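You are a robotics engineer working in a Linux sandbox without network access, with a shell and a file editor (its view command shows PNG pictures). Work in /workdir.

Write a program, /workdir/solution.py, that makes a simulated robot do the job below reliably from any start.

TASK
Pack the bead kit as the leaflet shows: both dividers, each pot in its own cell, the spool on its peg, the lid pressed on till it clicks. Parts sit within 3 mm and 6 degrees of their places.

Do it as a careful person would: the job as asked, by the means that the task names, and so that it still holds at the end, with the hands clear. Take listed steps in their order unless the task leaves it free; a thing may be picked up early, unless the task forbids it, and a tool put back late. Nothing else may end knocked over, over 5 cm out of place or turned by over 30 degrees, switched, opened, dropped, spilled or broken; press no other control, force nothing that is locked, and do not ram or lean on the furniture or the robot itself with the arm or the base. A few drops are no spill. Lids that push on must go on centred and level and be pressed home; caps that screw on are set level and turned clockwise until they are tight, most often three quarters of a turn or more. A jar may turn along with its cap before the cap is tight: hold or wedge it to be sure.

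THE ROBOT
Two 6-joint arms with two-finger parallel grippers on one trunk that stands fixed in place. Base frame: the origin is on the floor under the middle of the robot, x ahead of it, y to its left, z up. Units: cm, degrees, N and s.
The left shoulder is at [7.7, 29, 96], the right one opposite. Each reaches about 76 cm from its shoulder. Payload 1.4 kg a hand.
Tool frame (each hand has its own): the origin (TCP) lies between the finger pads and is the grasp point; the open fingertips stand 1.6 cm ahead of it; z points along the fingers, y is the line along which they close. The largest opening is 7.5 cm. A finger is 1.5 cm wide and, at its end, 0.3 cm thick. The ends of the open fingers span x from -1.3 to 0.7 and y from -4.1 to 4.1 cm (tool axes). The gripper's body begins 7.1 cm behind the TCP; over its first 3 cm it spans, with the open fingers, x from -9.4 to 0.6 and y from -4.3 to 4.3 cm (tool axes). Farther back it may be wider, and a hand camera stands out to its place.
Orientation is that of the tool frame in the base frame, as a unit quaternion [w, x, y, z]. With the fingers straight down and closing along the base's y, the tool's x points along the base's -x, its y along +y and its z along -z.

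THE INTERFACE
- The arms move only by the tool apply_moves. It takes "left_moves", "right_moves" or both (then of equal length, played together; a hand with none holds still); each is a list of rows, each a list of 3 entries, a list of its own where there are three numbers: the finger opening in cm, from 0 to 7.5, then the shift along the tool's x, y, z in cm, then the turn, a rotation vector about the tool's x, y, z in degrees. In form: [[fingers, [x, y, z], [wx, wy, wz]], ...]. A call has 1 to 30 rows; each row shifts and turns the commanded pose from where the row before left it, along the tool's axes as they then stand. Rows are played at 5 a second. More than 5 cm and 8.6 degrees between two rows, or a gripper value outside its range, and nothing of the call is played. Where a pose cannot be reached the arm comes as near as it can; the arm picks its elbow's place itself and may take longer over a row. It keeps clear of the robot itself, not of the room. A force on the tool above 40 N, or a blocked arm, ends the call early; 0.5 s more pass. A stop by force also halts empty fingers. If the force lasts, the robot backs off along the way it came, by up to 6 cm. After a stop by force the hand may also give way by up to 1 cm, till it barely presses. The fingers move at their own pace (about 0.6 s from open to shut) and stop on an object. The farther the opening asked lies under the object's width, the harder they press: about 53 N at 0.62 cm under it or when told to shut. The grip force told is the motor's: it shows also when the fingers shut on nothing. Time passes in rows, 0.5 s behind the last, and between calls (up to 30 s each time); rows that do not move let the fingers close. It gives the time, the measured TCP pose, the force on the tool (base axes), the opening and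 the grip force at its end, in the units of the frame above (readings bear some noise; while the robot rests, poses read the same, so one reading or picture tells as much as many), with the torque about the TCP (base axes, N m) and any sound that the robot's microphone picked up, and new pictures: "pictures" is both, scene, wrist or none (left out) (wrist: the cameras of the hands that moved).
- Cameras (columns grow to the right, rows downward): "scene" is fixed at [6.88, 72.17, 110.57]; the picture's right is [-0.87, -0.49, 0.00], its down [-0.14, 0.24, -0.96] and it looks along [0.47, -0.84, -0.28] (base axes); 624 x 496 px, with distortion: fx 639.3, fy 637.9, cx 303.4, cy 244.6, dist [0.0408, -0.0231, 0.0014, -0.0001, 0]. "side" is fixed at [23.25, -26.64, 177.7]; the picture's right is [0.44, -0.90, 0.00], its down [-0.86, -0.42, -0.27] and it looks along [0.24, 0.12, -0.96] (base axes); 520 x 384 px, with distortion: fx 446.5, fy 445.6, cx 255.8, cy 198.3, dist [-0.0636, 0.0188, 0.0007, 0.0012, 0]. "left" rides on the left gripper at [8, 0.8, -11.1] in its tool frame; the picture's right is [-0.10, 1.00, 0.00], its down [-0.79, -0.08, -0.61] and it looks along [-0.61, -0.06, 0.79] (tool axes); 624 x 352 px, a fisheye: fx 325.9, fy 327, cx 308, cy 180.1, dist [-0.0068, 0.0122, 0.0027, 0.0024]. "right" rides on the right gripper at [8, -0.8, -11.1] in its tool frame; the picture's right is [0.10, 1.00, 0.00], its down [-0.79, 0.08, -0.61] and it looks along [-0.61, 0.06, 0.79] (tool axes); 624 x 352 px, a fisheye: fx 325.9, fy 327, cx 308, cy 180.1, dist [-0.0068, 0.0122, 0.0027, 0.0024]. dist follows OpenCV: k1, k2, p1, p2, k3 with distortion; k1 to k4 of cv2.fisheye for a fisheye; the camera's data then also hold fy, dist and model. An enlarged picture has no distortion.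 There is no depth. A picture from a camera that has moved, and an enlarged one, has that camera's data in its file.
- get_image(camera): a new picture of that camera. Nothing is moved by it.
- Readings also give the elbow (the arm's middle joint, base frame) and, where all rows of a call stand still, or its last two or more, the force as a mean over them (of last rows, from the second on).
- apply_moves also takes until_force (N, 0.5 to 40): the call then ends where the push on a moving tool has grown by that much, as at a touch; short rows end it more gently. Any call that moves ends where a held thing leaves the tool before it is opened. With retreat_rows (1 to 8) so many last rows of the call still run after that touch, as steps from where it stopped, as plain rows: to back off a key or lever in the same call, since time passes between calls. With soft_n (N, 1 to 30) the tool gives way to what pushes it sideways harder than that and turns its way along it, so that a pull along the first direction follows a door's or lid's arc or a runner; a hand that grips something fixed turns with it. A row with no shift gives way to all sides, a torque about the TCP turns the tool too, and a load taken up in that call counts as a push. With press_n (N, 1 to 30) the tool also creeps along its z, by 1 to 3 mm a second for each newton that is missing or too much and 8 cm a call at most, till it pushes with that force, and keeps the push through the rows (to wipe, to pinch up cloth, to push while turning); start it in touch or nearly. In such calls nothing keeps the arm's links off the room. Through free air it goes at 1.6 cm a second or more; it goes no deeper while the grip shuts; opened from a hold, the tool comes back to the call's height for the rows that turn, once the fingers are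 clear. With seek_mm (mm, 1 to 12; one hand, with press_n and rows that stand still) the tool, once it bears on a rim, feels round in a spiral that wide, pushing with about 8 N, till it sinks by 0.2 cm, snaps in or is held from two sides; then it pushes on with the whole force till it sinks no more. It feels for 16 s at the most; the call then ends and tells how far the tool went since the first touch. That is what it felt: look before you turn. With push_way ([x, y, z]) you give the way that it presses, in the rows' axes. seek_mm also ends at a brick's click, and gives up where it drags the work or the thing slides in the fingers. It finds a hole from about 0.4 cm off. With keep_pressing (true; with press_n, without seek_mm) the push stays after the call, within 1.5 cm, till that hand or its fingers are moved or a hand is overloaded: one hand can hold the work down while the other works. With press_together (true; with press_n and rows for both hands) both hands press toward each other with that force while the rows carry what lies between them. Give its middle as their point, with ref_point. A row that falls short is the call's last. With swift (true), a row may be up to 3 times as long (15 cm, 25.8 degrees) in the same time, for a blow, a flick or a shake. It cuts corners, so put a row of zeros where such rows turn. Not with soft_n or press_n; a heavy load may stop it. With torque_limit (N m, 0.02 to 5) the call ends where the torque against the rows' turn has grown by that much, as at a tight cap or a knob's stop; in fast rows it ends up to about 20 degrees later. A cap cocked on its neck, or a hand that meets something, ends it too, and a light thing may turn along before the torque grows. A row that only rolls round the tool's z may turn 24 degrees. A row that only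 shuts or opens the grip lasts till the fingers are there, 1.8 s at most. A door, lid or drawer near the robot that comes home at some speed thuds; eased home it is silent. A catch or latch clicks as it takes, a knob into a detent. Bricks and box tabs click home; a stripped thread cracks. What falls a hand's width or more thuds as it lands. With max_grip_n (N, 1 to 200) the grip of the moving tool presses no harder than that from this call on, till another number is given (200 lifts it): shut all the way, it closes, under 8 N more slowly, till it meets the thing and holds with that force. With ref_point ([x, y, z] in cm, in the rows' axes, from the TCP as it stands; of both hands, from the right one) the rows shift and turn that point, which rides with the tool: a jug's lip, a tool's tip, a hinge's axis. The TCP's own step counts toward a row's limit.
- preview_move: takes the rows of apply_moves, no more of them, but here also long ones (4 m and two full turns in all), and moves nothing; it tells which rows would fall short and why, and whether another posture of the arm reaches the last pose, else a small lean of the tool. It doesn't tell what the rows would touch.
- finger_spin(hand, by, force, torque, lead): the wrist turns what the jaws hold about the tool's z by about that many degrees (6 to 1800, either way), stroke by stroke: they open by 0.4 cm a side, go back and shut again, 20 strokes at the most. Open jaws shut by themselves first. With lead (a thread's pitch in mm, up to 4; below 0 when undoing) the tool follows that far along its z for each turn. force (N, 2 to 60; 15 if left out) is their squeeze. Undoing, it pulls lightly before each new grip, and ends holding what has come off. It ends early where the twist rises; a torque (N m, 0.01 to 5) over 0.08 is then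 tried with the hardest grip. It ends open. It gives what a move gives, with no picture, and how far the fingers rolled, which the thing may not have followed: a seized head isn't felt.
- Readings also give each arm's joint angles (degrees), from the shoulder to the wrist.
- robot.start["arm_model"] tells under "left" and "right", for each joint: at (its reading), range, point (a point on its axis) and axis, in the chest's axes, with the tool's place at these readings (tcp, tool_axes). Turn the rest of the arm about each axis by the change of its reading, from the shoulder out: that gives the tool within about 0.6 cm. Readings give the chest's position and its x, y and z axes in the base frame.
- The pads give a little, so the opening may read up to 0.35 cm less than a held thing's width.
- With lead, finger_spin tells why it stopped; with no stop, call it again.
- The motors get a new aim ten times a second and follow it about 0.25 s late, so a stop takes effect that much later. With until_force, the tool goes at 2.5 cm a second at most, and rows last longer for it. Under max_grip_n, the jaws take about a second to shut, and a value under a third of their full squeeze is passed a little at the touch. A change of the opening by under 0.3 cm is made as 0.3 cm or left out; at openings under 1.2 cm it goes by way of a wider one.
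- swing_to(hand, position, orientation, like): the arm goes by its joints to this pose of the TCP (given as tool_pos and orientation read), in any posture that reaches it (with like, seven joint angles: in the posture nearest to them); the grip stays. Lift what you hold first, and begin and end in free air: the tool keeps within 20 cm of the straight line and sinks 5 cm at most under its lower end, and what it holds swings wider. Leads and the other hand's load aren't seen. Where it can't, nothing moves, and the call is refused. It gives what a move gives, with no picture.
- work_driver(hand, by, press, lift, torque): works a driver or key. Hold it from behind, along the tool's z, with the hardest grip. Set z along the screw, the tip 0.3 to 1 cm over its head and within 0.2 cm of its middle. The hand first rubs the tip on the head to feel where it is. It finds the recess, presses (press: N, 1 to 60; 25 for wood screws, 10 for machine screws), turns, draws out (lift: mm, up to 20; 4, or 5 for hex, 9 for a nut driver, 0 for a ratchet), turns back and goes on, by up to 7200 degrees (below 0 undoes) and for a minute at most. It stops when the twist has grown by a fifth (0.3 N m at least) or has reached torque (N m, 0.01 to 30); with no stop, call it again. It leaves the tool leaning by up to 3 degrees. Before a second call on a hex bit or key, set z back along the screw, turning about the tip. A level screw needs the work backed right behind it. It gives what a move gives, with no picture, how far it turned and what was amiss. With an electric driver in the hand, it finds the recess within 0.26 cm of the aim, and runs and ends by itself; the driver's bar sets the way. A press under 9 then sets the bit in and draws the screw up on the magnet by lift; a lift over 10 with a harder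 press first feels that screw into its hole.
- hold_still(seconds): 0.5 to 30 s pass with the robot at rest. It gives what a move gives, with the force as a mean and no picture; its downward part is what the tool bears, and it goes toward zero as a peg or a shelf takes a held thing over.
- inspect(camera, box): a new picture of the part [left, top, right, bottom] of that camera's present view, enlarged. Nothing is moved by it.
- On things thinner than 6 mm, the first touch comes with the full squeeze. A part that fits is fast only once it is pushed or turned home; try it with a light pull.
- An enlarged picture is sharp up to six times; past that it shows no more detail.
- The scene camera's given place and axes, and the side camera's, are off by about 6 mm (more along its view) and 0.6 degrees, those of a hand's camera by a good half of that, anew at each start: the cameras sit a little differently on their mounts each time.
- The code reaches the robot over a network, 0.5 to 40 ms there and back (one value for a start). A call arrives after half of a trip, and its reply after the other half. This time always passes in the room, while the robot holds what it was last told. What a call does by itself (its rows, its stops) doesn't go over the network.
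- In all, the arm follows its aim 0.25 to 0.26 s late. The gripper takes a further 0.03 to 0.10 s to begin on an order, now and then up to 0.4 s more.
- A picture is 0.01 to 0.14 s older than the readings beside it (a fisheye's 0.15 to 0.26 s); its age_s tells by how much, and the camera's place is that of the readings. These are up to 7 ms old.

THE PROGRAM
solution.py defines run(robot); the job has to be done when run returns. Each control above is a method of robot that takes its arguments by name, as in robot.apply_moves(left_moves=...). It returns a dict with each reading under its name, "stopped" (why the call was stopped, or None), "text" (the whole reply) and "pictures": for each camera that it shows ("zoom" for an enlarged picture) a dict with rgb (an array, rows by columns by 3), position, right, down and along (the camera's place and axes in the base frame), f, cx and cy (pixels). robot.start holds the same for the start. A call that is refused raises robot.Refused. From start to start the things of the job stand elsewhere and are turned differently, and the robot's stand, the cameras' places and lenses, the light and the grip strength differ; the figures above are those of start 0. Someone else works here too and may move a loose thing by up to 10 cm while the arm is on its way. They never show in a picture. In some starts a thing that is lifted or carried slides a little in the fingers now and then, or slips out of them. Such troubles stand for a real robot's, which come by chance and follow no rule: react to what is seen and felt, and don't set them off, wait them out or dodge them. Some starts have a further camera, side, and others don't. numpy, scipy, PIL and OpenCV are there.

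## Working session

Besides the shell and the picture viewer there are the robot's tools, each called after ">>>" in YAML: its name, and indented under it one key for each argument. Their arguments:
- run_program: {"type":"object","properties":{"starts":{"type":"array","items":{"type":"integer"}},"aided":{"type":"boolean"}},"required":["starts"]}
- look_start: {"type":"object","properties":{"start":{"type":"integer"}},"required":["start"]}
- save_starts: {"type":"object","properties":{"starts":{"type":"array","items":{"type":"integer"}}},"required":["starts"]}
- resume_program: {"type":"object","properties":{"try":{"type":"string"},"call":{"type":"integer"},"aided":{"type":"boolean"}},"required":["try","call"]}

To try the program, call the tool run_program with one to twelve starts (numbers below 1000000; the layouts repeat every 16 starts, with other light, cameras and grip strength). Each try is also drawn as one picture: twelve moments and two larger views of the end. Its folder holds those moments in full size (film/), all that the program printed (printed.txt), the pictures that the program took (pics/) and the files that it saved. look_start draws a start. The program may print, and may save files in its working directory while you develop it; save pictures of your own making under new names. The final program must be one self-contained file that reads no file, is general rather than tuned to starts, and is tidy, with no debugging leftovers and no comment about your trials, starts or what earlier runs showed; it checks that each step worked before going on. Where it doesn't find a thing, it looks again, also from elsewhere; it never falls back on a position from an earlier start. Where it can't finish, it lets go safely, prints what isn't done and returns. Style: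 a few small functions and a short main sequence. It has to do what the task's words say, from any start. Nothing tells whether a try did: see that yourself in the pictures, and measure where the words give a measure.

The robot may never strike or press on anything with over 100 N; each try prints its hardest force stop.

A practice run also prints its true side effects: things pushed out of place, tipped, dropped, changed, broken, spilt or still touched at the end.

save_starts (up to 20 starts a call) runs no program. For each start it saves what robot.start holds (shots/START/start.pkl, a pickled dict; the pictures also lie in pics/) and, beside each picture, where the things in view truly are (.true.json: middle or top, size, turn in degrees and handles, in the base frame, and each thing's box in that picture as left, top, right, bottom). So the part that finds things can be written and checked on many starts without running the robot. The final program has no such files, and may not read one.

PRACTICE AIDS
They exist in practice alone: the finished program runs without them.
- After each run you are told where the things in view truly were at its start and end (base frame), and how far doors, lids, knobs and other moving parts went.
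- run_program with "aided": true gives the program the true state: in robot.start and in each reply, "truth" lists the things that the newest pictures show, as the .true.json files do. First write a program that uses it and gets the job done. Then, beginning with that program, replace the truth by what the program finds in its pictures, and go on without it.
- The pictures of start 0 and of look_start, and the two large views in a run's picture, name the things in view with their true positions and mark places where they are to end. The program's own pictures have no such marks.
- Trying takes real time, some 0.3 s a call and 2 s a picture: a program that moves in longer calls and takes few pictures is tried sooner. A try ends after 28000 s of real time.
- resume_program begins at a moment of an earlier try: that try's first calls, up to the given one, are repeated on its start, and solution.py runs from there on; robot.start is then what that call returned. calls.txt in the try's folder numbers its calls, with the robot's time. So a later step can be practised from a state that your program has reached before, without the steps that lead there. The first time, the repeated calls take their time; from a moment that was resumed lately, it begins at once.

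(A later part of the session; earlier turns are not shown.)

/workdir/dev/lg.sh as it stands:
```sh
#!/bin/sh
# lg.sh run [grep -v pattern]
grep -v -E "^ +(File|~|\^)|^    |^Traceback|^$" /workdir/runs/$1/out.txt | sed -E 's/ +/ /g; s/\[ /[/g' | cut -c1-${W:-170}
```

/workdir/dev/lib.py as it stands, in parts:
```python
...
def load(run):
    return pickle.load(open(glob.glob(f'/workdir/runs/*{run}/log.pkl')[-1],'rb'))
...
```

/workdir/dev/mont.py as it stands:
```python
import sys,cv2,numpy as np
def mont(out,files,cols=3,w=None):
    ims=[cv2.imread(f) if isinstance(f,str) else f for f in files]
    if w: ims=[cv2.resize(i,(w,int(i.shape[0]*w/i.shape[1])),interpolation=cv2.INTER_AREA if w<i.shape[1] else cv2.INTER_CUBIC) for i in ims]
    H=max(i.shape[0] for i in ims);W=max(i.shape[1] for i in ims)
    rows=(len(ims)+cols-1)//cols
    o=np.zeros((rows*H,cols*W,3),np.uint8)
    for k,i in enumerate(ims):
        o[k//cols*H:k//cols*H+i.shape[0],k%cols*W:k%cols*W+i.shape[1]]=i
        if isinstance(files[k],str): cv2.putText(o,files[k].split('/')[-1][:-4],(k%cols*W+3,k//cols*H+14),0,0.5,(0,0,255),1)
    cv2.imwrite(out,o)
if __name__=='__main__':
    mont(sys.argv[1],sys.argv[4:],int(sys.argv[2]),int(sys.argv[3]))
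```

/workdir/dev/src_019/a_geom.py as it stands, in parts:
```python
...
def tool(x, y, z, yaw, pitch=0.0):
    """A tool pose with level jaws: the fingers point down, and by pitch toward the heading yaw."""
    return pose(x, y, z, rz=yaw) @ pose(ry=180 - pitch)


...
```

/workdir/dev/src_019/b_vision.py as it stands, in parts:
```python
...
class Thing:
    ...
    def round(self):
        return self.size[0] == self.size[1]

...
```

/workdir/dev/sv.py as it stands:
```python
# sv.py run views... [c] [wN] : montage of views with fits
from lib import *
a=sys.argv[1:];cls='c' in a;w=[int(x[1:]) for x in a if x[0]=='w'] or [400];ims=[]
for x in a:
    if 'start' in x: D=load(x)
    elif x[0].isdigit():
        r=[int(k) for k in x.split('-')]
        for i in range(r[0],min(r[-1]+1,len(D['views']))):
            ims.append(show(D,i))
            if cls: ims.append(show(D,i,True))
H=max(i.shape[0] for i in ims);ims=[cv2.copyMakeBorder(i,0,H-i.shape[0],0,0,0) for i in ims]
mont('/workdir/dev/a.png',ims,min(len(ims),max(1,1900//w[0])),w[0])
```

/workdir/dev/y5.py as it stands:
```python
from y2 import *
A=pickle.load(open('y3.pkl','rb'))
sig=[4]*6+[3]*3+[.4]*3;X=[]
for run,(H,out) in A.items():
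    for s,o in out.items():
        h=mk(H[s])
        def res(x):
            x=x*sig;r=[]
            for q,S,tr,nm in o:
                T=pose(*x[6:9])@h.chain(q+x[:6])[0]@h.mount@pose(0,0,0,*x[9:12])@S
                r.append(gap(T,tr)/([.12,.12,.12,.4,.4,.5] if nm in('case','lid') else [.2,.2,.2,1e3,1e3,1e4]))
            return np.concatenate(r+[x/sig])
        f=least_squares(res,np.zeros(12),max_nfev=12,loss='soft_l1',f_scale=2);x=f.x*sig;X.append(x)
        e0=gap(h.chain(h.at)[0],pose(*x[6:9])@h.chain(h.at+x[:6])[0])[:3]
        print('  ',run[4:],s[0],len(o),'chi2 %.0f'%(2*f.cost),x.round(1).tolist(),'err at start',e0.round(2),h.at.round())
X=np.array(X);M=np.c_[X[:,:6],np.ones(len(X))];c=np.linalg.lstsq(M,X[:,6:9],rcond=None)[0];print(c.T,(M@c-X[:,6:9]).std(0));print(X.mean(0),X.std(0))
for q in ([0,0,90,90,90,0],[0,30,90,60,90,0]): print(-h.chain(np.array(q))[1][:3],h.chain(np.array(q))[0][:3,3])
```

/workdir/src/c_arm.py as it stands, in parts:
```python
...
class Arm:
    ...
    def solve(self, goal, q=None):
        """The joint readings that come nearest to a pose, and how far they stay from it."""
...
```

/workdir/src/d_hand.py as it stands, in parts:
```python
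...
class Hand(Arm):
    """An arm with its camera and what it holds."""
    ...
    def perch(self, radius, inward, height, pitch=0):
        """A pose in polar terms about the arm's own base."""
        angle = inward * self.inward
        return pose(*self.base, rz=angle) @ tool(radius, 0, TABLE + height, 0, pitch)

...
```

>>> run_program:
  starts: [33,22,31,30,26,25]
  aided: true

```text
start 33: the program ran to its end; ended at 217 s after 120 calls; force stops 0; side effects: none; picture: runs/020_start33/film.png
truly, at the start (base frame, cm): purple bead case middle [36.9, -11.7, 75.5], turned 76.0 degrees; long divider middle [36.7, 23.5, 75.8], turned -90.0 degrees; short divider middle [41.7, 23.5, 75.8], turned -90.0 degrees; pink bead pot middle [57.1, 0.9, 76.1], turned -141.0 degrees; yellow bead pot middle [37.4, -33.6, 76.1], turned -118.0 degrees; blue bead pot middle [57.9, -31.2, 76.1], turned -150.0 degrees; orange bead pot middle [47.7, -11.1, 76.1], turned -103.0 degrees; elastic cord spool middle [43.1, 7.8, 76.0], turned -77.0 degrees; clear case lid middle [54.5, 25.7, 76.7], turned 72.0 degrees
truly, at the end (base frame, cm): purple bead case middle [36.9, -11.7, 75.5], turned 76.0 degrees; long divider middle [36.7, 23.5, 75.8], turned -90.0 degrees; short divider middle [41.7, 23.5, 75.8], turned -90.0 degrees; pink bead pot middle [57.1, 0.9, 76.1], turned -141.0 degrees; yellow bead pot middle [37.4, -33.6, 76.1], turned -118.0 degrees; blue bead pot middle [57.9, -31.2, 76.1], turned -150.0 degrees; orange bead pot middle [47.7, -11.1, 76.1], turned -103.0 degrees; elastic cord spool middle [43.1, 7.8, 76.0], turned -77.0 degrees; clear case lid middle [54.5, 25.7, 76.7], turned 72.0 degrees; gift box middle [40.2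, 55.5, 76.0], turned -90.0 degrees
take_stock: a pose is beyond the left arm
take_stock: a pose is beyond the left arm
take_stock: a pose is beyond the left arm
take_stock: a pose is beyond the left arm
take_stock: a pose is beyond the left arm
take_stock: a pose is beyond the left arm
take_stock: a pose is beyond the left arm
take_stock: a pose is beyond the left arm
take_stock: a pose is beyond the left arm
take_stock: a pose is beyond the left arm
take_stock: a pose is beyond the left arm
take_stock: a pose is beyond the left arm
take_stock: a pose is beyond the left arm
take_stock: a pose is beyond the left arm
take_stock: a pose is beyond the left arm
take_stock: a pose is beyond the left arm
take_stock: a pose is beyond the left arm
take_stock: a pose is beyond the left arm
take_stock: a pose is beyond the left arm
take_stock: a pose is beyond the left arm
Not packed: long divider, short divider, pink pot, yellow pot, blue pot, orange pot, spool, lid

start 22: the program ran to its end; ended at 208 s after 118 calls; force stops 0; side effects: none; picture: runs/020_start22/film.png
truly, at the start (base frame, cm): purple bead case middle [53.2, 6.4, 75.5], turned 173.0 degrees; long divider middle [46.7, 28.5, 75.8], turned -90.0 degrees; short divider middle [51.7, 28.5, 75.8], turned -90.0 degrees; pink bead pot middle [71.5, 14.2, 76.1], turned -37.0 degrees; yellow bead pot middle [40.4, -11.7, 76.1], turned 43.0 degrees; blue bead pot middle [39.9, 2.8, 76.1], turned 112.0 degrees; orange bead pot middle [54.6, -17.4, 76.1], turned -3.0 degrees; elastic cord spool middle [49.9, -4.6, 76.0], turned -70.0 degrees; clear case lid middle [64.6, 36.5, 76.7], turned -118.0 degrees; gift box middle [50.2, 60.5, 76.0], turned -90.0 degrees
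truly, at the end (base frame, cm): purple bead case middle [53.2, 6.4, 75.5], turned 173.0 degrees; long divider middle [46.7, 28.5, 75.8], turned -90.0 degrees; short divider middle [51.7, 28.5, 75.8], turned -90.0 degrees; pink bead pot middle [71.5, 14.2, 76.1], turned -37.0 degrees; yellow bead pot middle [40.4, -11.7, 76.1], turned 43.0 degrees; blue bead pot middle [39.9, 2.8, 76.1], turned 112.0 degrees; orange bead pot middle [54.6, -17.4, 76.1], turned -3.0 degrees; elastic cord spool middle [49.9, -4.6, 76.0], turned -70.0 degrees; clear case lid middle [64.6, 36.5, 76.7], turned -118.0 degrees
take_stock: a pose is beyond the left arm
take_stock: a pose is beyond the left arm
take_stock: a pose is beyond the left arm
take_stock: a pose is beyond the left arm
take_stock: a pose is beyond the left arm
take_stock: a pose is beyond the left arm
take_stock: a pose is beyond the left arm
take_stock: a pose is beyond the left arm
take_stock: a pose is beyond the left arm
take_stock: a pose is beyond the left arm
take_stock: a pose is beyond the left arm
take_stock: a pose is beyond the left arm
take_stock: a pose is beyond the left arm
take_stock: a pose is beyond the left arm
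take_stock: a pose is beyond the left arm
take_stock: a pose is beyond the left arm
take_stock: a pose is beyond the left arm
take_stock: a pose is beyond the left arm
take_stock: a pose is beyond the left arm
take_stock: a pose is beyond the left arm
Not packed: long divider, short divider, pink pot, yellow pot, blue pot, orange pot, spool, lid

start 31: the program ran to its end; ended at 211 s after 118 calls; force stops 0; side effects: none; picture: runs/020_start31/film.png
truly, at the start (base frame, cm): purple bead case middle [47.4, 4.6, 75.5], turned 130.0 degrees; long divider middle [46.7, 28.5, 75.8], turned -90.0 degrees; short divider middle [51.7, 28.5, 75.8], turned -90.0 degrees; pink bead pot middle [64.3, 7.5, 76.1], turned 131.0 degrees; yellow bead pot middle [47.0, -32.2, 76.1], turned 101.0 degrees; blue bead pot middle [41.6, -25.7, 76.1], turned 101.0 degrees; orange bead pot middle [70.8, -4.5, 76.1], turned 35.0 degrees; elastic cord spool middle [53.9, -20.1, 76.0], turned -30.0 degrees; clear case lid middle [63.3, 37.6, 76.7], turned 102.0 degrees
truly, at the end (base frame, cm): purple bead case middle [47.4, 4.6, 75.5], turned 130.0 degrees; long divider middle [46.7, 28.5, 75.8], turned -90.0 degrees; short divider middle [51.7, 28.5, 75.8], turned -90.0 degrees; pink bead pot middle [64.3, 7.5, 76.1], turned 131.0 degrees; yellow bead pot middle [47.0, -32.2, 76.1], turned 101.0 degrees; blue bead pot middle [41.6, -25.7, 76.1], turned 101.0 degrees; orange bead pot middle [70.8, -4.5, 76.1], turned 35.0 degrees; elastic cord spool middle [53.9, -20.1, 76.0], turned -30.0 degrees; clear case lid middle [63.3, 37.6, 76.7], turned 102.0 degrees
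take_stock: a pose is beyond the left arm
take_stock: a pose is beyond the left arm
take_stock: a pose is beyond the left arm
take_stock: a pose is beyond the left arm
take_stock: a pose is beyond the left arm
take_stock: a pose is beyond the left arm
take_stock: a pose is beyond the left arm
take_stock: a pose is beyond the left arm
take_stock: a pose is beyond the left arm
take_stock: a pose is beyond the left arm
take_stock: a pose is beyond the left arm
take_stock: a pose is beyond the left arm
take_stock: a pose is beyond the left arm
take_stock: a pose is beyond the left arm
take_stock: a pose is beyond the left arm
take_stock: a pose is beyond the left arm
take_stock: a pose is beyond the left arm
take_stock: a pose is beyond the left arm
take_stock: a pose is beyond the left arm
take_stock: a pose is beyond the left arm
Not packed: long divider, short divider, pink pot, yellow pot, blue pot, orange pot, spool, lid

start 30: the program ran to its end; ended at 212 s after 118 calls; force stops 0; side effects: none; picture: runs/020_start30/film.png
truly, at the start (base frame, cm): purple bead case middle [48.6, 4.4, 75.5], turned -90.0 degrees; long divider middle [46.7, 23.5, 75.8], turned -90.0 degrees; short divider middle [51.7, 23.5, 75.8], turned -90.0 degrees; pink bead pot middle [46.9, -19.1, 76.1], turned 151.0 degrees; yellow bead pot middle [49.5, -33.1, 76.1], turned -76.0 degrees; blue bead pot middle [67.5, -30.9, 76.1], turned 177.0 degrees; orange bead pot middle [51.4, -11.7, 76.1], turned -54.0 degrees; elastic cord spool middle [67.4, 1.4, 76.0], turned 95.0 degrees; clear case lid middle [65.6, 29.4, 76.7], turned -58.0 degrees; gift box middle [50.2, 55.5, 76.0], turned -90.0 degrees
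truly, at the end (base frame, cm): purple bead case middle [48.6, 4.4, 75.5], turned -90.0 degrees; long divider middle [46.7, 23.5, 75.8], turned -90.0 degrees; short divider middle [51.7, 23.5, 75.8], turned -90.0 degrees; pink bead pot middle [46.9, -19.1, 76.1], turned 151.0 degrees; yellow bead pot middle [49.5, -33.1, 76.1], turned -76.0 degrees; blue bead pot middle [67.5, -30.9, 76.1], turned 177.0 degrees; orange bead pot middle [51.4, -11.7, 76.1], turned -54.0 degrees; elastic cord spool middle [67.4, 1.4, 76.0], turned 95.0 degrees; clear case lid middle [65.6, 29.4, 76.7], turned -58.0 degrees; gift box middle [50.2, 55.5, 76.0], turned -90.0 degrees
take_stock: a pose is beyond the left arm
take_stock: a pose is beyond the left arm
take_stock: a pose is beyond the left arm
take_stock: a pose is beyond the left arm
take_stock: a pose is beyond the left arm
take_stock: a pose is beyond the left arm
take_stock: a pose is beyond the left arm
take_stock: a pose is beyond the left arm
take_stock: a pose is beyond the left arm
take_stock: a pose is beyond the left arm
take_stock: a pose is beyond the left arm
take_stock: a pose is beyond the left arm
take_stock: a pose is beyond the left arm
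take_stock: a pose is beyond the left arm
take_stock: a pose is beyond the left arm
take_stock: a pose is beyond the left arm
take_stock: a pose is beyond the left arm
take_stock: a pose is beyond the left arm
take_stock: a pose is beyond the left arm
take_stock: a pose is beyond the left arm
Not packed: long divider, short divider, pink pot, yellow pot, blue pot, orange pot, spool, lid

start 26: the program ran to its end; ended at 960 s after 521 calls; force stops 0; side effects: none; picture: runs/020_start26/film.png
truly, at the start (base frame, cm): purple bead case middle [62.8, 6.5, 75.5], turned 73.0 degrees; long divider middle [41.7, 23.5, 75.8], turned -90.0 degrees; short divider middle [46.7, 23.5, 75.8], turned -90.0 degrees; pink bead pot middle [52.4, -16.8, 76.1], turned -94.0 degrees; yellow bead pot middle [35.7, -19.1, 76.1], turned -1.0 degrees; blue bead pot middle [47.4, -24.3, 76.1], turned -17.0 degrees; orange bead pot middle [38.2, -2.1, 76.1], turned 6.0 degrees; elastic cord spool middle [50.7, 3.9, 76.0], turned 21.0 degrees; clear case lid middle [61.9, 30.8, 76.7], turned 5.0 degrees; gift box middle [45.2, 55.5, 76.0], turned -90.0 degrees
truly, at the end (base frame, cm): purple bead case middle [44.9, 7.8, 75.9], turned -107.0 degrees; long divider middle [44.0, 5.0, 75.9], turned 73.0 degrees; short divider middle [33.4, 29.5, 75.2], turned -90.0 degrees; pink bead pot middle [52.4, -16.8, 76.1], turned -94.0 degrees; yellow bead pot middle [35.7, -19.1, 76.1], turned -1.0 degrees; blue bead pot middle [47.4, -24.3, 76.1], turned -17.0 degrees; orange bead pot middle [41.9, -29.7, 76.1], turned -38.0 degrees; elastic cord spool middle [48.5, -31.8, 76.0], turned -24.0 degrees; clear case lid middle [61.9, 30.8, 76.7], turned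 5.0 degrees; gift box middle [45.2, 55.5, 76.0], turned -90.0 degrees
g: the case is not where it was
take_stock: a pose is beyond the right arm
take_stock: a pose is beyond the right arm
take_stock: a pose is beyond the right arm
take_stock: a pose is beyond the right arm
take_stock: a pose is beyond the right arm
take_stock: a pose is beyond the right arm
take_stock: a pose is beyond the right arm
take_stock: a pose is beyond the right arm
take_stock: a pose is beyond the right arm
take_stock: a pose is beyond the right arm
take_stock: a pose is beyond the right arm
take_stock: a pose is beyond the right arm
take_stock: a pose is beyond the right arm
take_stock: a pose is beyond the right arm
take_stock: a pose is beyond the right arm
take_stock: a pose is beyond the right arm
take_stock: a pose is beyond the right arm
take_stock: a pose is beyond the right arm
Not packed: short divider, pink pot, yellow pot, blue pot, orange pot, spool, lid

start 25: the program ran to its end; ended at 208 s after 118 calls; force stops 0; side effects: none; picture: runs/020_start25/film.png
truly, at the start (base frame, cm): purple bead case middle [45.4, 15.3, 75.5], turned -168.0 degrees; long divider middle [41.7, 33.5, 75.8], turned -90.0 degrees; short divider middle [46.7, 33.5, 75.8], turned -90.0 degrees; pink bead pot middle [56.8, -1.7, 76.1], turned -72.0 degrees; yellow bead pot middle [47.2, 4.0, 76.1], turned -64.0 degrees; blue bead pot middle [65.2, -8.7, 76.1], turned -141.0 degrees; orange bead pot middle [42.4, -4.6, 76.1], turned -83.0 degrees; elastic cord spool middle [60.3, 11.9, 76.0], turned 174.0 degrees; clear case lid middle [62.2, 28.6, 76.7], turned 93.0 degrees
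truly, at the end (base frame, cm): purple bead case middle [45.4, 15.3, 75.5], turned -168.0 degrees; long divider middle [41.7, 33.5, 75.8], turned -90.0 degrees; short divider middle [46.7, 33.5, 75.8], turned -90.0 degrees; pink bead pot middle [56.8, -1.7, 76.1], turned -72.0 degrees; yellow bead pot middle [47.2, 4.0, 76.1], turned -64.0 degrees; blue bead pot middle [65.2, -8.7, 76.1], turned -141.0 degrees; orange bead pot middle [42.4, -4.6, 76.1], turned -83.0 degrees; elastic cord spool middle [60.3, 11.9, 76.0], turned 174.0 degrees; clear case lid middle [62.2, 28.6, 76.7], turned 93.0 degrees
take_stock: a pose is beyond the left arm
take_stock: a pose is beyond the left arm
take_stock: a pose is beyond the left arm
take_stock: a pose is beyond the left arm
take_stock: a pose is beyond the left arm
take_stock: a pose is beyond the left arm
take_stock: a pose is beyond the left arm
take_stock: a pose is beyond the left arm
take_stock: a pose is beyond the left arm
take_stock: a pose is beyond the left arm
take_stock: a pose is beyond the left arm
take_stock: a pose is beyond the left arm
take_stock: a pose is beyond the left arm
take_stock: a pose is beyond the left arm
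take_stock: a pose is beyond the left arm
take_stock: a pose is beyond the left arm
take_stock: a pose is beyond the left arm
take_stock: a pose is beyond the left arm
take_stock: a pose is beyond the left arm
take_stock: a pose is beyond the left arm
Not packed: long divider, short divider, pink pot, yellow pot, blue pot, orange pot, spool, lid
```

```bash
cd /workdir && W=200 dev/lg.sh 020_start26 | head -120 | grep -v " find " ; cd dev; python3 - <<'E'
from lib import *
class R: pass
r=R();r.start=pickle.load(open('/workdir/shots/6/start.pkl','rb'));h=Hand(r,'left')
for vary in (-1,0,1):
    for radius, inward, height, pitch in ((34, 40, 30, 5), (36, 5, 32, 25), (24, -10, 28, 0)):
        q,m=h.solve(h.perch(radius + 2 * vary, inward - 8 * vary, height, pitch));print(vary,radius,q.round(),m.round(1))
for inward in (20,35,5): print(h.solve(h.perch(42,inward,18)))
x, y, z = h.perch(24, 0, 28)[:3, 3]
print(h.solve(tool(x, y, z, np.degrees(np.arctan2(-y, 42 - x)), 35)))
E
```

```text
 43 c19 v5 case [64.30 5.30 74.00 0.00 0.00 69.00] 0.43
 57 c25 v7 tips 20 [8.25 0.85 -10.82 -28.30 -31.34 91.77]
 73 c32 v9 tips 20 [7.90 -0.43 -11.28 -30.45 -27.73 81.12]
 88 c38 v11 calibrate left [63.91 5.07 75.51 -3.36 -0.43 72.93] 0.94
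 92 c41 v13 calibrate left [63.35 5.96 74.33 -0.59 -0.57 73.17] 0.96
 97 c44 v15 calibrate left [63.20 6.09 74.05 -0.82 -0.33 71.06] 0.96
 110 c49 v17 calibrate right [63.83 7.76 75.25 0.78 -3.36 71.38] 0.95
 114 c52 v19 calibrate right [63.42 6.33 74.16 0.08 -0.43 72.36] 0.75
 114 c52 v19 offsets [-0.38 0.18 0.82 2.50 0.69 -1.53 0.28 -0.88 0.41 3.33 0.78 -0.97 -0.07] rms 0.80 max 2.08
 120 c55 v21 calibrate right [63.08 6.41 74.04 0.64 0.14 72.18] 0.91
 120 c55 v21 offsets [-0.30 0.15 0.80 2.52 0.73 -1.32 0.17 -0.94 0.43 3.43 0.78 -1.27 -0.05] rms 0.84 max 2.23
 160 c72 v27 front 30.00
 160 c72 v27 SNAP pack long divider
 160 c72 v27 case to [42.22 -2.01 73.95 0.00 0.00 137.83] cost 2.11 ['orange pot']
 160 c72 v27 plan orange pot 0.02 ('right', array([42.00, -30.00, 0.00]), 'pitch', 0)
 173 c75 v28 sight orange pot [38.41 -2.11 74.02 -0.01 -0.01 44.98] moved [0.31 0.39 0.06] score 0.92 support 0.95
 179 c78 v28 gripped 3.56 [0.12 0.00 0.00 -0.05 0.08 0.04] q [42.09 51.53 74.19 51.29 89.28 -1.49]
 194 c86 v28 set down [0.01 -0.12 0.29 -0.25 -0.05 0.13]
 199 c90 v28 plan case 7.23 ('left', array([42.22, -2.01, 137.83]), 'pitch', 40)
 216 c96 v29 sight case [63.19 6.29 74.13 -0.19 -0.10 72.56] moved [0.82 0.06 0.17] score 0.53 support 0.83
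 223 c99 v29 gripped 0.58 [0.05 -0.01 0.07 0.13 0.14 -0.00] q [25.83 64.55 59.58 12.36 94.60 7.52]
 238 c106 v29 set down [-0.01 -0.12 -0.16 0.05 -0.00 -0.27]
 251 c114 v31 calibrate left [42.63 -2.13 74.15 -0.13 0.76 141.32] 0.96
 256 c118 v33 calibrate left [42.63 -2.11 74.08 -0.84 1.22 141.18] 0.87
 263 c121 v35 calibrate left [42.41 -1.93 73.94 -0.43 -0.20 141.67] 0.89
 275 c125 v37 calibrate right [42.27 -2.00 73.89 -0.02 1.05 141.71] 0.74
 281 c129 v39 calibrate right [42.44 -1.81 74.15 -0.15 -0.42 141.64] 0.97
 281 c129 v39 offsets [0.02 0.10 0.54 3.05 0.95 -0.78 0.14 -0.94 0.31 3.53 0.66 -1.45 -0.03] rms 0.97 max 3.08
 289 c133 v41 calibrate right [42.45 -1.92 73.97 0.69 -0.05 141.48] 0.95
 289 c133 v41 offsets [0.01 0.06 0.55 3.07 0.94 -0.82 0.20 -0.95 0.46 3.39 0.75 -1.38 -0.02] rms 0.95 max 3.09
 289 c133 v41 plan long divider 1.33 ('left', array([40.09, -0.08, -38.45]), 'pitch', 0)
 305 c138 v42 sight long divider [41.67 23.63 74.59 0.00 0.00 -90.41] moved [0.17 0.03 0.04] score 0.66 support 0.98
 311 c141 v42 gripped 0.22 [0.05 0.01 -0.11 -0.18 -0.11 -0.11] q [17.07 33.69 110.22 32.62 89.11 -72.62]
 314 c143 v42 SNAP slot_in 
 325 c148 v43 case left [-0.04 -0.15 0.21 -0.10 0.11 -0.05] support 0.96
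 325 c149 v44 case right [-0.18 0.45 -1.04 0.18 0.48 -0.29] support 0.82
 325 c149 v44 SEEN long divider [0.26 0.24 3.44 0.26 -1.93 -0.03] change [0.26 -0.01 -0.07 -0.00 0.36 -0.13] support 0.78
 329 c150 v44 AIM [-1.41 0.19 0.13] away [0.15 -0.08 -1.24 0.02 -0.23 0.14] q [42.16 51.74 66.20 55.70 88.92 4.48]
 332 c154 v45 case left [-0.02 0.02 -0.07 0.06 0.08 0.00] support 0.97
 332 c155 v46 case right [-0.24 0.40 -0.99 0.35 0.28 -0.35] support 0.72
 332 c155 v46 SEEN long divider [0.66 -0.02 4.10 0.06 -3.68 -0.11] change [0.03 0.00 0.03 -0.01 -0.00 0.01] support 0.79
 332 c155 v46 AIM [-0.09 -0.03 0.11] away [-0.37 0.30 -1.08 0.69 0.97 0.11] q [42.19 51.79 66.28 54.33 89.22 4.53]
 335 c157 v47 case left [-0.18 0.14 0.00 -0.01 0.02 -0.05] support 0.88
 335 c158 v48 case right [-0.17 0.32 -0.97 -0.17 0.52 -0.07] support 0.90
 335 c158 v48 SEEN long divider [-0.06 0.02 1.92 0.25 -0.82 -0.10] change [-0.03 -0.00 -0.01 -0.01 0.00 -0.01] support 0.71
 335 c158 v48 ENDS [-0.06 0.03 1.85 -0.06 0.01 1.99]
 337 c160 v49 case left [-0.25 0.19 -0.06 0.02 0.02 -0.02] support 0.91
 337 c161 v50 case right [-0.14 0.29 -0.97 0.22 0.03 -0.25] support 0.76
 337 c161 v50 SEEN long divider [-0.04 0.04 1.27 0.30 0.21 -0.10] change [0.03 0.01 0.07 -0.00 0.03 0.00] support 0.67
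 337 c161 v50 ENDS [-0.04 0.05 1.29 -0.04 0.04 1.26]
 337 c161 v50 ENDS [-0.04 0.05 1.29 -0.04 0.04 1.26]
 338 c163 v51 case left [0.10 -0.11 0.15 -0.14 -0.15 0.00] support 0.89
 338 c164 v52 case right [-0.27 0.40 -1.12 0.19 0.42 -0.25] support 0.80
 338 c164 v52 SEEN long divider [-0.04 -0.03 0.98 -0.13 0.04 -0.03] change [-0.01 -0.00 -0.03 -0.00 0.01 -0.01] support 0.71
 338 c164 v52 DOWN [-0.04 -0.03 0.98 -0.04 -0.03 0.97]
 340 c166 v53 case left [-0.01 -0.04 -0.09 0.06 0.00 -0.05] support 0.88
 340 c167 v54 case right [-0.23 0.42 -1.01 -0.04 0.65 -0.11] support 0.82
 340 c167 v54 SEEN long divider [0.03 -0.04 -0.04 -0.03 -0.23 -0.07] change [-0.04 -0.01 -0.04 0.00 -0.02 -0.04] support 0.87
 340 c167 v54 DOWN [0.03 -0.03 -0.06 0.03 -0.04 -0.02]
 346 c171 v54 SNAP pack short divider
 346 c171 v54 case to [41.98 3.25 73.98 0.00 0.00 -131.41] cost 2.01 ['spool']
 346 c171 v54 plan spool 1.89 ('right', array([49.00, -32.00, 0.00]), 'pitch', 30)
 366 c178 v55 sight spool [50.97 4.03 74.02 0.13 -0.26 45.44] moved [0.47 0.73 0.07] score 0.62 support 0.74
 372 c181 v55 gripped 4.46 [0.34 0.01 -0.01 0.01 0.58 0.11] q [36.99 53.63 73.32 19.56 85.01 -5.81]
 388 c189 v55 set down [0.12 -0.07 0.25 0.03 0.02 -0.04]
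 392 c193 v55 plan case 1.77 ('left', array([41.98, 3.25, -131.41]), 'pitch', 10)
 409 c199 v56 sight case [42.02 -1.94 74.00 0.01 0.07 141.29] moved [-0.03 -0.04 -0.12] score 0.70 support 0.98
 416 c202 v56 gripped 0.22 [-0.08 0.01 0.04 -0.07 -0.19 -0.10] q [36.90 54.05 71.72 40.74 88.63 -1.05]
 432 c210 v56 set down [-0.05 -0.09 0.26 -0.25 -0.14 0.14]
 437 c214 v56 plan short divider 1.43 ('left', array([40.03, 1.10, -41.54]), 'pitch', 10)
 449 c219 v57 sight short divider [46.74 23.78 74.59 -0.00 -0.00 -90.18] moved [0.29 1.13 0.03] score 0.73 support 0.98
 455 c222 v57 gripped 0.22 [-0.08 0.05 -0.02 -0.34 -0.02 0.08] q [12.01 40.13 97.05 37.41 79.22 -77.14]
 458 c224 v57 SNAP slot_in 
 469 c229 v58 case left [0.15 -0.18 0.17 0.08 0.02 0.05] support 0.95
 469 c230 v59 case right [-0.36 0.57 -1.39 -0.19 1.25 -0.74] support 0.84
 469 c230 v59 SEEN short divider [0.41 0.06 3.87 -0.16 -1.38 0.14] change [0.49 -0.00 -0.08 -0.00 1.26 0.02] support 0.79
 472 c231 v59 AIM [-1.39 -0.28 -0.08] away [0.06 -0.16 -1.15 -0.13 -0.23 -0.14] q [41.20 41.25 84.81 36.83 89.01 0.67]
 476 c235 v60 case left [-0.11 -0.05 -0.03 0.05 0.04 -0.09] support 0.95
 476 c236 v61 case right [-0.27 0.62 -1.40 -0.23 1.26 -0.62] support 0.77
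 476 c236 v61 SEEN short divider [0.70 0.13 3.86 0.29 -3.77 0.17] change [0.00 -0.00 0.01 -0.00 -0.02 -0.01] support 0.79
 476 c236 v61 AIM [0.17 -0.39 -0.08] away [-0.45 0.25 -0.87 0.63 1.14 -0.17] q [41.46 41.26 85.36 34.81 89.41 0.78]
 479 c240 v62 case left [0.04 -0.01 0.01 -0.04 -0.02 0.05] support 0.96
 479 c241 v63 case right [-0.35 0.59 -1.41 -0.13 1.15 -0.73] support 0.83
 479 c241 v63 SEEN short divider [0.61 -0.03 3.89 -0.17 -3.59 0.04] change [0.03 0.00 0.03 -0.00 0.01 0.00] support 0.78
 479 c241 v63 AIM [-0.05 0.08 -0.05] away [-0.29 0.31 -0.92 0.85 0.70 -0.03] q [41.42 41.24 85.34 35.00 88.92 0.77]
 482 c243 v64 case left [-0.18 0.09 -0.02 0.03 0.07 -0.24] support 0.95
 482 c244 v65 case right [-0.28 0.58 -1.40 -0.20 1.22 -0.66] support 0.92
 482 c244 v65 SEEN short divider [-0.04 -0.00 1.90 -0.16 -1.31 0.25] change [-0.01 -0.00 -0.03 -0.00 -0.29 -0.01] support 0.78
 482 c244 v65 ENDS [-0.04 -0.02 1.80 -0.04 0.02 2.00]
 484 c246 v66 case left [-0.16 0.09 -0.05 -0.02 -0.02 -0.36] support 0.95
 484 c247 v67 case right [-0.27 0.57 -1.35 0.04 1.21 -0.72] support 0.77
 484 c247 v67 SEEN short divider [-0.04 0.03 1.49 -0.16 -0.82 0.64] change [0.01 0.01 0.02 -0.00 -0.18 0.04] support 0.74
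 484 c247 v67 ENDS [-0.04 -0.02 1.43 -0.04 0.08 1.55]
 484 c247 v67 ENDS [-0.04 -0.02 1.43 -0.04 0.08 1.55]
 485 c249 v68 case left [-0.03 -0.06 0.04 -0.02 -0.07 -0.16] support 0.95
 485 c250 v69 case right [-0.30 0.62 -1.38 -0.07 1.17 -0.55] support 0.75
 485 c250 v69 SEEN short divider [0.00 0.07 1.28 -0.08 0.28 0.11] change [0.01 0.00 0.01 0.00 0.25 0.01] support 0.74
 485 c250 v69 DOWN [0.00 0.06 1.30 0.00 0.08 1.26]
 487 c252 v70 case left [0.04 -0.11 -0.05 -0.04 0.00 0.14] support 0.94
 487 c253 v71 case right [-0.24 0.74 -1.37 0.18 1.27 -0.55] support 0.73
 487 c253 v71 SEEN short divider [0.09 0.04 0.49 -0.07 -0.20 -0.05] change [0.00 -0.01 -0.02 0.00 -0.07 -0.01] support 0.77
 487 c253 v71 DOWN [0.09 0.05 0.47 0.08 0.04 0.50]
 489 c255 v72 case left [-0.02 -0.00 -0.02 -0.04 0.03 0.02] support 0.93
 489 c256 v73 case right [-0.25 0.67 -1.32 0.08 1.09 -0.57] support 0.65
 489 c256 v73 SEEN short divider [0.10 0.04 0.50 -0.04 -0.02 -0.05] change [0.01 0.00 0.02 0.00 0.20 -0.02] support 0.77
 489 c256 v73 DOWN [0.10 0.05 0.50 0.10 0.04 0.50]
 489 c256 v73 SNAP slot_in 
 494 c259 v74 case left [-0.11 0.29 0.08 0.16 0.04 0.38] support 0.95
 494 c260 v75 case right [-0.35 0.46 -1.37 -0.27 1.18 -0.73] support 0.68
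 494 c260 v75 SEEN short divider [0.38 -0.21 4.11 -0.18 -2.64 -0.29] change [-0.08 0.00 -0.01 -0.00 0.07 -0.02] support 0.79
 498 c261 v75 AIM [-1.24 0.10 0.19] away [0.06 -0.06 -1.11 -0.09 -0.22 0.21] q [41.58 40.46 86.43 36.12 88.97 0.45]
-1 34 [48.00 18.00 69.00 85.00 90.00 -0.00] 1.6
-1 36 [13.00  4.00 83.00 68.00 90.00 -0.00] 0.0
-1 24 [-2.00 -1.00 97.00 85.00 90.00 -0.00] 0.0
0 34 [40.00 23.00 62.00 85.00 90.00 -0.00] 2.8
0 36 [ 5.00  8.00 78.00 69.00 90.00 -0.00] 0.0
0 24 [-10.00   3.00  92.00  85.00  90.00  -0.00] 0.0
1 34 [32.00 29.00 52.00 85.00 90.00 -0.00] 4.7
1 36 [-3.00 13.00 73.00 69.00 90.00 -0.00] 0.0
1 24 [-18.00   8.00  87.00  85.00  90.00  -0.00] 0.0
(array([ 20.00,  46.81,  52.51,  80.68,  90.00,   0.00]), np.float64(0.0012285114578312977))
(array([ 35.00,  46.81,  52.51,  80.68,  90.00,   0.00]), np.float64(0.0012285114578199337))
(array([  5.00,  46.81,  52.51,  80.68,  90.00,   0.00]), np.float64(0.0012285114577832853))
(array([-14.21, -11.26, 106.78,  79.21,  55.35, -80.78]), np.float64(0.0002828719711086086))
```

View /workdir/runs/020_start26/film.png

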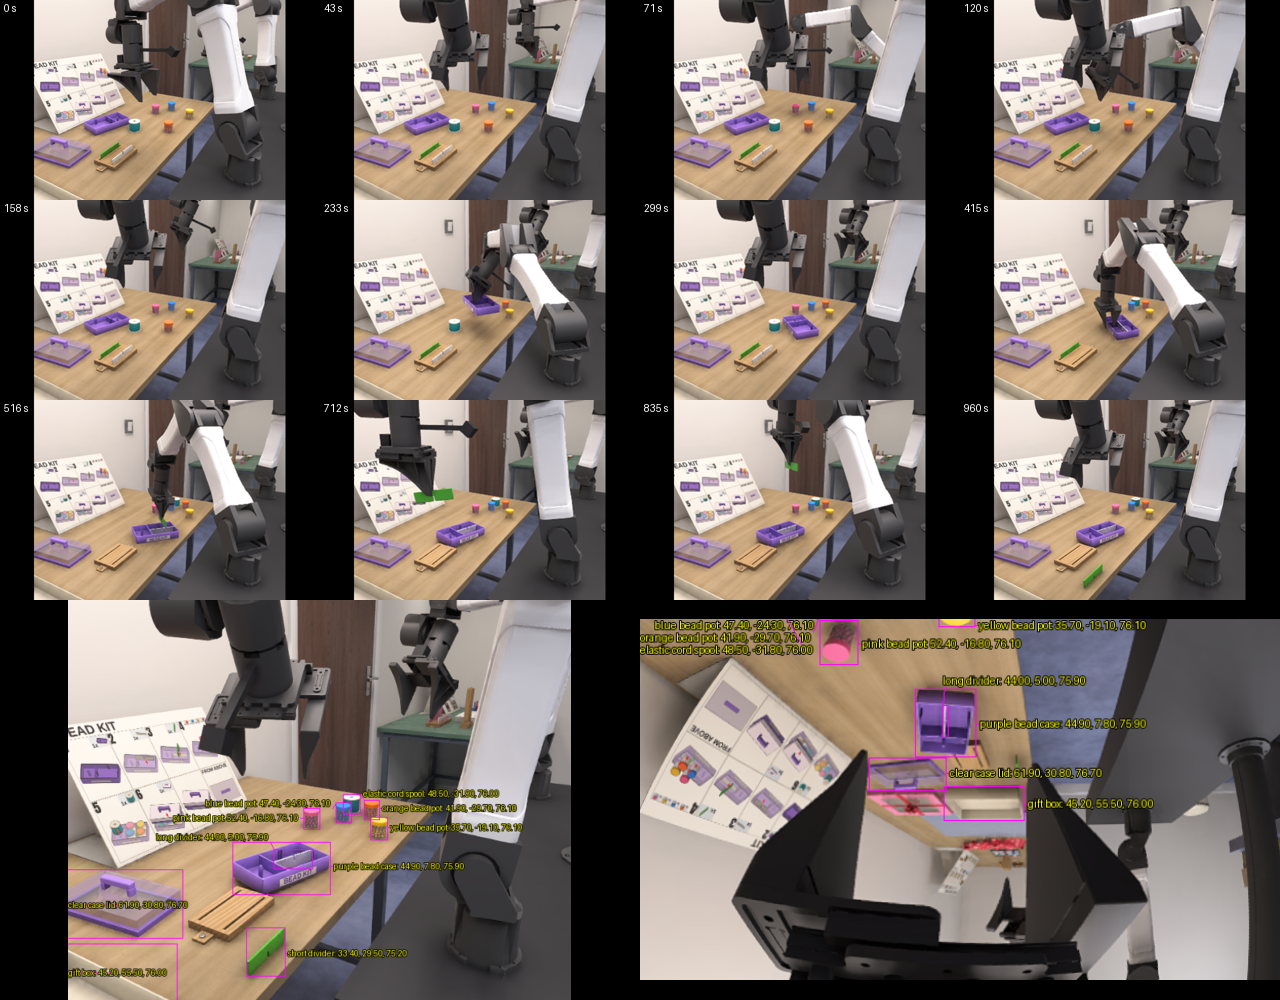

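```bash
cd /workdir && W=200 dev/lg.sh 020_start26 | sed -n '120,150p' | grep -v " find " ; cd dev; python3 - <<'E'
from lib import *
D=load('020_start26')
for i in range(58,90):
    t=D['views'][i]['truth'];print(i,D['views'][i]['t'],[(t[n]['centre'],t[n]['yaw']) for n in ('case','short divider','long divider')]) if i%2 else 0
E
python3 sv.py 020_start26 72 73 w760
```

```text
 498 c261 v75 AIM [-1.24 0.10 0.19] away [0.06 -0.06 -1.11 -0.09 -0.22 0.21] q [41.58 40.46 86.43 36.12 88.97 0.45]
 502 c265 v76 case left [0.14 -0.12 0.05 -0.17 -0.10 -0.04] support 0.95
 502 c266 v77 case right [-0.51 0.58 -1.47 -0.09 1.26 -0.70] support 0.72
 502 c266 v77 SEEN short divider [0.40 -0.00 3.58 -0.06 -2.76 -0.08] change [0.06 0.00 0.02 -0.00 0.04 0.02] support 0.77
 502 c266 v77 AIM [-0.25 0.03 0.07] away [-0.16 0.13 -0.67 0.21 0.16 0.08] q [41.54 40.95 86.53 34.82 88.95 0.48]
 504 c268 v78 case left [-0.23 0.18 -0.02 0.08 0.07 -0.60] support 0.97
 504 c269 v79 case right [-0.47 0.44 -1.41 -0.19 1.10 -0.77] support 0.64
 504 c269 v79 SEEN short divider [-0.01 0.02 1.94 -0.10 -0.73 0.57] change [0.02 0.00 0.01 -0.00 -0.15 0.03] support 0.71
 504 c269 v79 ENDS [-0.01 -0.03 1.88 -0.01 0.06 2.00]
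 506 c271 v80 case left [-0.21 0.14 -0.03 0.01 0.01 -0.09] support 0.95
 506 c272 v81 case right [-0.39 0.48 -1.43 -0.13 1.19 -0.72] support 0.67
 506 c272 v81 SEEN short divider [-0.03 0.04 1.42 -0.10 -0.10 0.66] change [-0.02 0.00 -0.01 -0.00 -0.07 0.02] support 0.73
 506 c272 v81 ENDS [-0.03 -0.01 1.41 -0.03 0.09 1.43]
 506 c272 v81 ENDS [-0.03 -0.01 1.41 -0.03 0.09 1.43]
 508 c274 v82 case left [-0.04 -0.02 -0.07 -0.01 -0.00 -0.24] support 0.95
 508 c275 v83 case right [-0.33 0.59 -1.39 -0.01 1.35 -0.53] support 0.75
 508 c275 v83 SEEN short divider [0.03 0.07 1.27 -0.00 -0.26 0.11] change [-0.04 -0.00 -0.05 0.00 -0.09 0.03] support 0.72
 508 c275 v83 DOWN [0.03 0.06 1.25 0.03 0.07 1.29]
 509 c277 v84 case left [0.06 -0.09 -0.03 -0.10 0.06 0.25] support 0.95
 509 c278 v85 case right [-0.29 0.67 -1.40 0.23 1.33 -0.70] support 0.83
 509 c278 v85 SEEN short divider [0.07 0.05 0.54 -0.01 -0.65 -0.05] change [0.04 -0.00 0.02 0.00 -0.07 -0.01] support 0.76
 509 c278 v85 DOWN [0.08 0.05 0.49 0.07 0.04 0.59]
 511 c280 v86 case left [0.01 -0.04 0.00 0.04 -0.06 -0.03] support 0.93
 511 c281 v87 case right [-0.30 0.69 -1.41 -0.05 1.46 -0.58] support 0.85
 511 c281 v87 SEEN short divider [0.06 0.04 0.52 0.00 -0.48 -0.08] change [-0.01 -0.00 -0.02 0.00 0.16 -0.04] support 0.78
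 511 c281 v87 DOWN [0.07 0.05 0.48 0.06 0.04 0.56]
 511 c281 v87 SNAP slot_in 
 516 c284 v88 case left [-0.07 0.24 0.10 0.06 -0.03 -0.55] support 0.96
 516 c285 v89 case right [-0.43 0.54 -1.46 -0.18 1.46 -0.66] support 0.85
 516 c285 v89 SEEN short divider [0.47 -0.12 4.23 -0.07 -2.79 0.35] change [-0.03 0.00 0.01 -0.00 0.12 -0.02] support 0.79
 520 c286 v89 AIM [-1.25 -0.12 0.05] away [0.03 -0.09 -1.12 -0.11 -0.21 0.02] q [41.54 39.32 88.32 35.35 88.71 -0.71]
59 468.6 [([41.9, 3.4, 75.5], -131.0), ([40.3, 0.9, 79.5], -41.0), ([40.0, 1.2, 75.6], 49.0)]
61 475.6 [([41.9, 3.4, 75.5], -131.0), ([40.5, 0.8, 79.5], -41.0), ([40.0, 1.2, 75.6], 49.0)]
63 479.4 [([41.9, 3.4, 75.5], -131.0), ([40.3, 0.7, 79.5], -42.0), ([40.0, 1.2, 75.6], 49.0)]
65 481.5 [([41.8, 3.4, 75.5], -132.0), ([39.7, 1.2, 77.5], -42.0), ([39.8, 1.2, 75.6], 48.0)]
67 483.6 [([41.7, 3.5, 75.5], -132.0), ([39.6, 1.3, 77.1], -42.0), ([39.7, 1.3, 75.6], 48.0)]
69 485.2 [([41.6, 3.6, 75.5], -132.0), ([39.6, 1.4, 76.9], -42.0), ([39.6, 1.4, 75.6], 48.0)]
71 487.2 [([41.7, 3.5, 75.5], -132.0), ([39.8, 1.3, 76.1], -42.0), ([39.7, 1.3, 75.6], 48.0)]
73 489.0 [([41.7, 3.5, 75.5], -132.0), ([39.8, 1.2, 76.1], -42.0), ([39.7, 1.3, 75.6], 48.0)]
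75 494.2 [([41.5, 3.6, 75.5], -132.0), ([39.6, 1.0, 79.7], -42.0), ([39.5, 1.3, 75.6], 48.0)]
77 501.6 [([41.5, 3.6, 75.5], -132.0), ([39.8, 1.1, 79.2], -42.0), ([39.5, 1.3, 75.6], 48.0)]
79 503.8 [([41.4, 3.7, 75.5], -132.0), ([39.3, 1.5, 77.5], -42.0), ([39.3, 1.4, 75.6], 48.0)]
81 505.9 [([41.2, 3.8, 75.5], -132.0), ([39.1, 1.6, 77.0], -42.0), ([39.2, 1.6, 75.6], 48.0)]
83 507.5 [([41.2, 3.8, 75.5], -132.0), ([39.2, 1.6, 76.8], -43.0), ([39.2, 1.6, 75.6], 48.0)]
85 509.4 [([41.3, 3.8, 75.5], -132.0), ([39.3, 1.6, 76.2], -43.0), ([39.3, 1.6, 75.6], 48.0)]
87 511.1 [([41.3, 3.8, 75.5], -132.0), ([39.3, 1.5, 76.2], -43.0), ([39.3, 1.6, 75.6], 48.0)]
89 516.4 [([41.1, 3.9, 75.5], -133.0), ([39.3, 1.3, 79.8], -43.0), ([39.1, 1.7, 75.6], 47.0)]
```

View /workdir/dev/a.png

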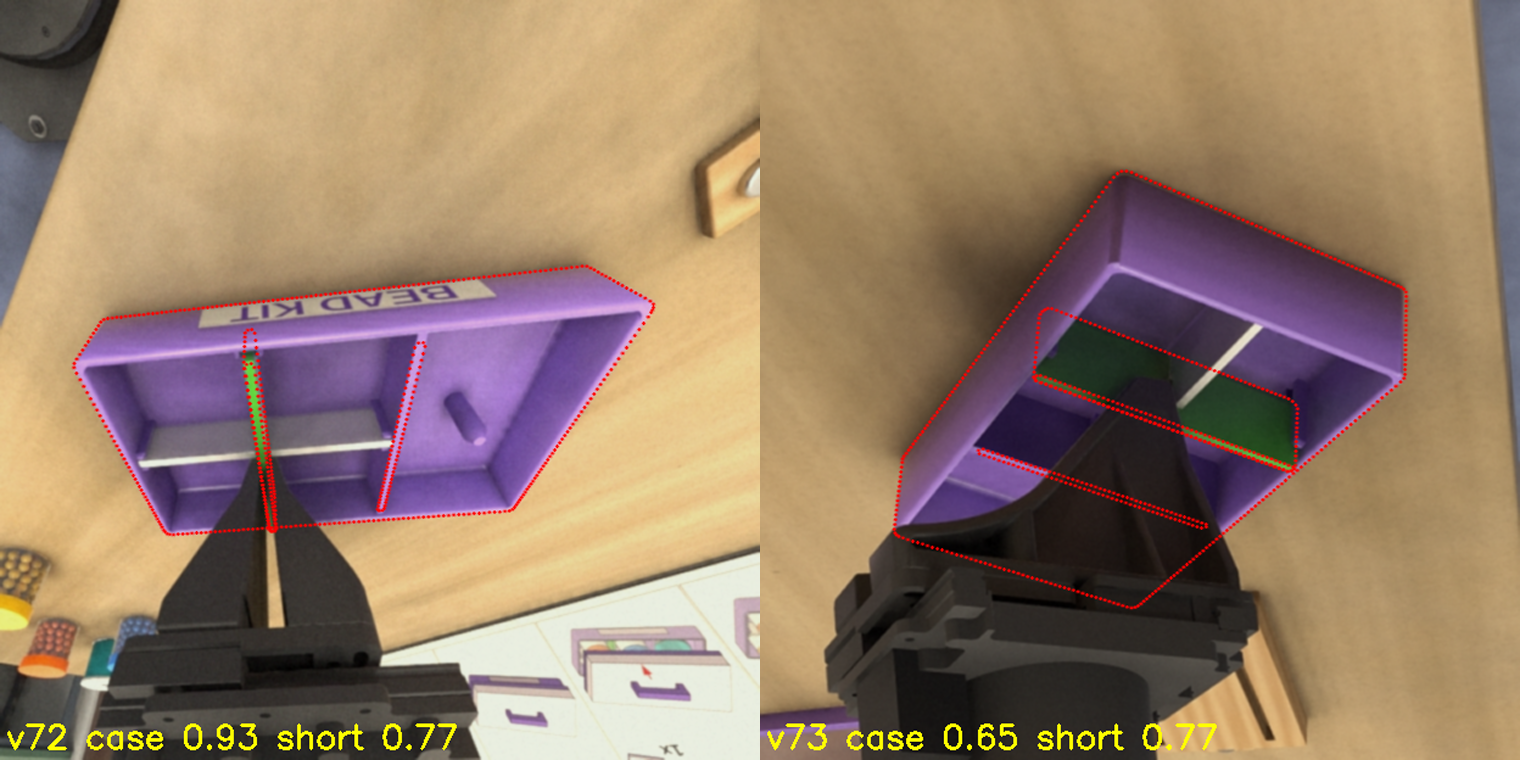

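```bash
cd /workdir/dev && python3 y3.py 020_start26 && python3 y5.py | head -2; cd ..; for r in runs/019_* runs/015_* runs/020_start26; do echo $r $(grep -A3 -E "gripped 0.2" $r/out.txt | grep -A3 gripped >/dev/null; awk '/sight (long|short)/{s=$0} /SEEN (long|short)/{if(s!=""){split($0,a,"change"); print substr(a[2],1,40); s=""}}' $r/out.txt | sed -E 's/ +/ /g' | tr '\n' ' '); done; grep -h -E "offsets" runs/020_*/out.txt | sed -E 's/ +/ /g' | cut -c1-150
```

```text
   start26 l 12 chi2 36 [-0.1, -0.4, 0.9, 3.3, 0.7, -0.7, 1.3, -0.3, -0.3, -0.1, 0.3, 0.1] err at start [-0.27  0.56 -0.21] [ 18.00  16.00  90.00  73.00  89.00  18.00]
   start26 r 6 chi2 15 [0.1, -0.0, -1.6, 4.5, 0.6, -2.2, 1.0, -0.0, -0.8, -0.2, 0.0, 0.1] err at start [-0.07  0.20  0.19] [-26.00   6.00 103.00  72.00  91.00 -25.00]
runs/019_start22 [ 0.11 -0.02 0.27 -0.00 -0.24 0.03] s [ 0.02 -0.03 0.15 0.00 -0.13 -0.01] s
runs/019_start24 [ 0.10 -0.01 0.06 -0.01 0.33 -0.05] s [ 0.08 -0.01 0.09 -0.00 -1.27 0.01] s
runs/019_start28 [ 0.19 -0.01 -0.01 -0.00 0.43 0.12] s [ 0.15 -0.02 -0.08 -0.00 -0.14 0.00] s
runs/019_start32 [ 0.60 -0.01 -0.19 -0.00 0.48 0.04] s [ 0.35 -0.01 -0.13 -0.00 0.66 -0.03] s
runs/019_start33 [ 0.19 -0.01 -0.18 -0.01 -0.02 0.06] s [ 0.24 -0.01 -0.29 -0.00 0.10 0.00] s
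runs/019_start39 [-0.04 -0.02 -0.09 0.01 -0.15 -0.17] s [-0.27 -0.01 -0.12 -0.00 0.17 -0.11] s
runs/015_start17 [-0.07 -0.01 -0.14 0.16 0.32 -0.15] s [ 0.14 -0.02 -0.09 -0.04 0.60 -0.25] s
runs/015_start19 [-0.13 -0.01 -0.03 0.25 0.29 0.11] s [ 0.29 -0.02 -0.04 0.00 0.07 0.19] s
runs/015_start21 [-0.66 -0.01 0.01 0.25 -0.20 -0.27] s [-0.02 -0.05 -0.01 0.00 -0.43 -0.66] s
runs/015_start38 [-0.63 -0.02 0.04 0.01 -0.32 -0.03] s [-0.19 -0.10 0.11 -0.10 -0.38 -1.09] s
runs/020_start26 [ 0.26 -0.01 -0.07 -0.00 0.36 -0.13] s [ 0.49 -0.00 -0.08 -0.00 1.26 0.02] s
 116 c53 v19 offsets [-0.16 -0.66 -0.22 -3.72 -0.65 2.92 -0.46 0.01 -0.16 -0.81 0.05 -1.04 -0.13] rms 0.76 max 1.64
 121 c56 v21 offsets [-0.22 -0.81 -0.20 -3.61 -0.65 2.93 -0.58 0.10 0.03 -1.12 -0.00 -1.20 -0.08] rms 0.77 max 1.63
 115 c53 v19 offsets [-0.22 -0.34 0.25 -1.26 1.09 -0.88 0.30 -0.14 0.76 3.95 0.98 2.19 -0.08] rms 0.58 max 1.72
 120 c56 v21 offsets [-0.39 -0.55 0.41 -1.19 1.10 -1.15 0.21 0.03 0.86 3.63 1.00 2.22 -0.04] rms 0.76 max 2.15
 114 c52 v19 offsets [-0.38 0.18 0.82 2.50 0.69 -1.53 0.28 -0.88 0.41 3.33 0.78 -0.97 -0.07] rms 0.80 max 2.08
 120 c55 v21 offsets [-0.30 0.15 0.80 2.52 0.73 -1.32 0.17 -0.94 0.43 3.43 0.78 -1.27 -0.05] rms 0.84 max 2.23
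 281 c129 v39 offsets [ 0.02 0.10 0.54 3.05 0.95 -0.78 0.14 -0.94 0.31 3.53 0.66 -1.45 -0.03] rms 0.97 max 3.08
 289 c133 v41 offsets [ 0.01 0.06 0.55 3.07 0.94 -0.82 0.20 -0.95 0.46 3.39 0.75 -1.38 -0.02] rms 0.95 max 3.09
 116 c52 v19 offsets [ 0.07 -0.23 0.00 -1.16 -0.02 1.41 -0.56 -0.75 0.03 1.40 -1.06 -0.65 -0.03] rms 0.50 max 1.22
 124 c56 v21 offsets [-0.20 -0.43 0.11 -1.04 -0.02 1.25 -0.94 -0.43 0.53 0.62 -1.35 -1.07 0.01] rms 0.72 max 2.14
 124 c56 v21 offsets [ 0.00 -0.49 -0.21 -0.44 3.57 1.35 -0.65 -0.03 0.18 -0.59 1.73 -1.51 -0.01] rms 0.76 max 1.98
 122 c54 v19 offsets [ 0.29 0.40 -0.59 -0.53 1.37 -1.21 -0.14 -0.41 0.08 -3.24 -0.43 -1.76 0.06] rms 0.69 max 1.79
 130 c58 v21 offsets [ 0.31 0.36 -0.56 -0.50 1.36 -1.28 -0.07 -0.35 0.25 -3.50 -0.49 -1.67 0.06] rms 0.68 max 1.78
```

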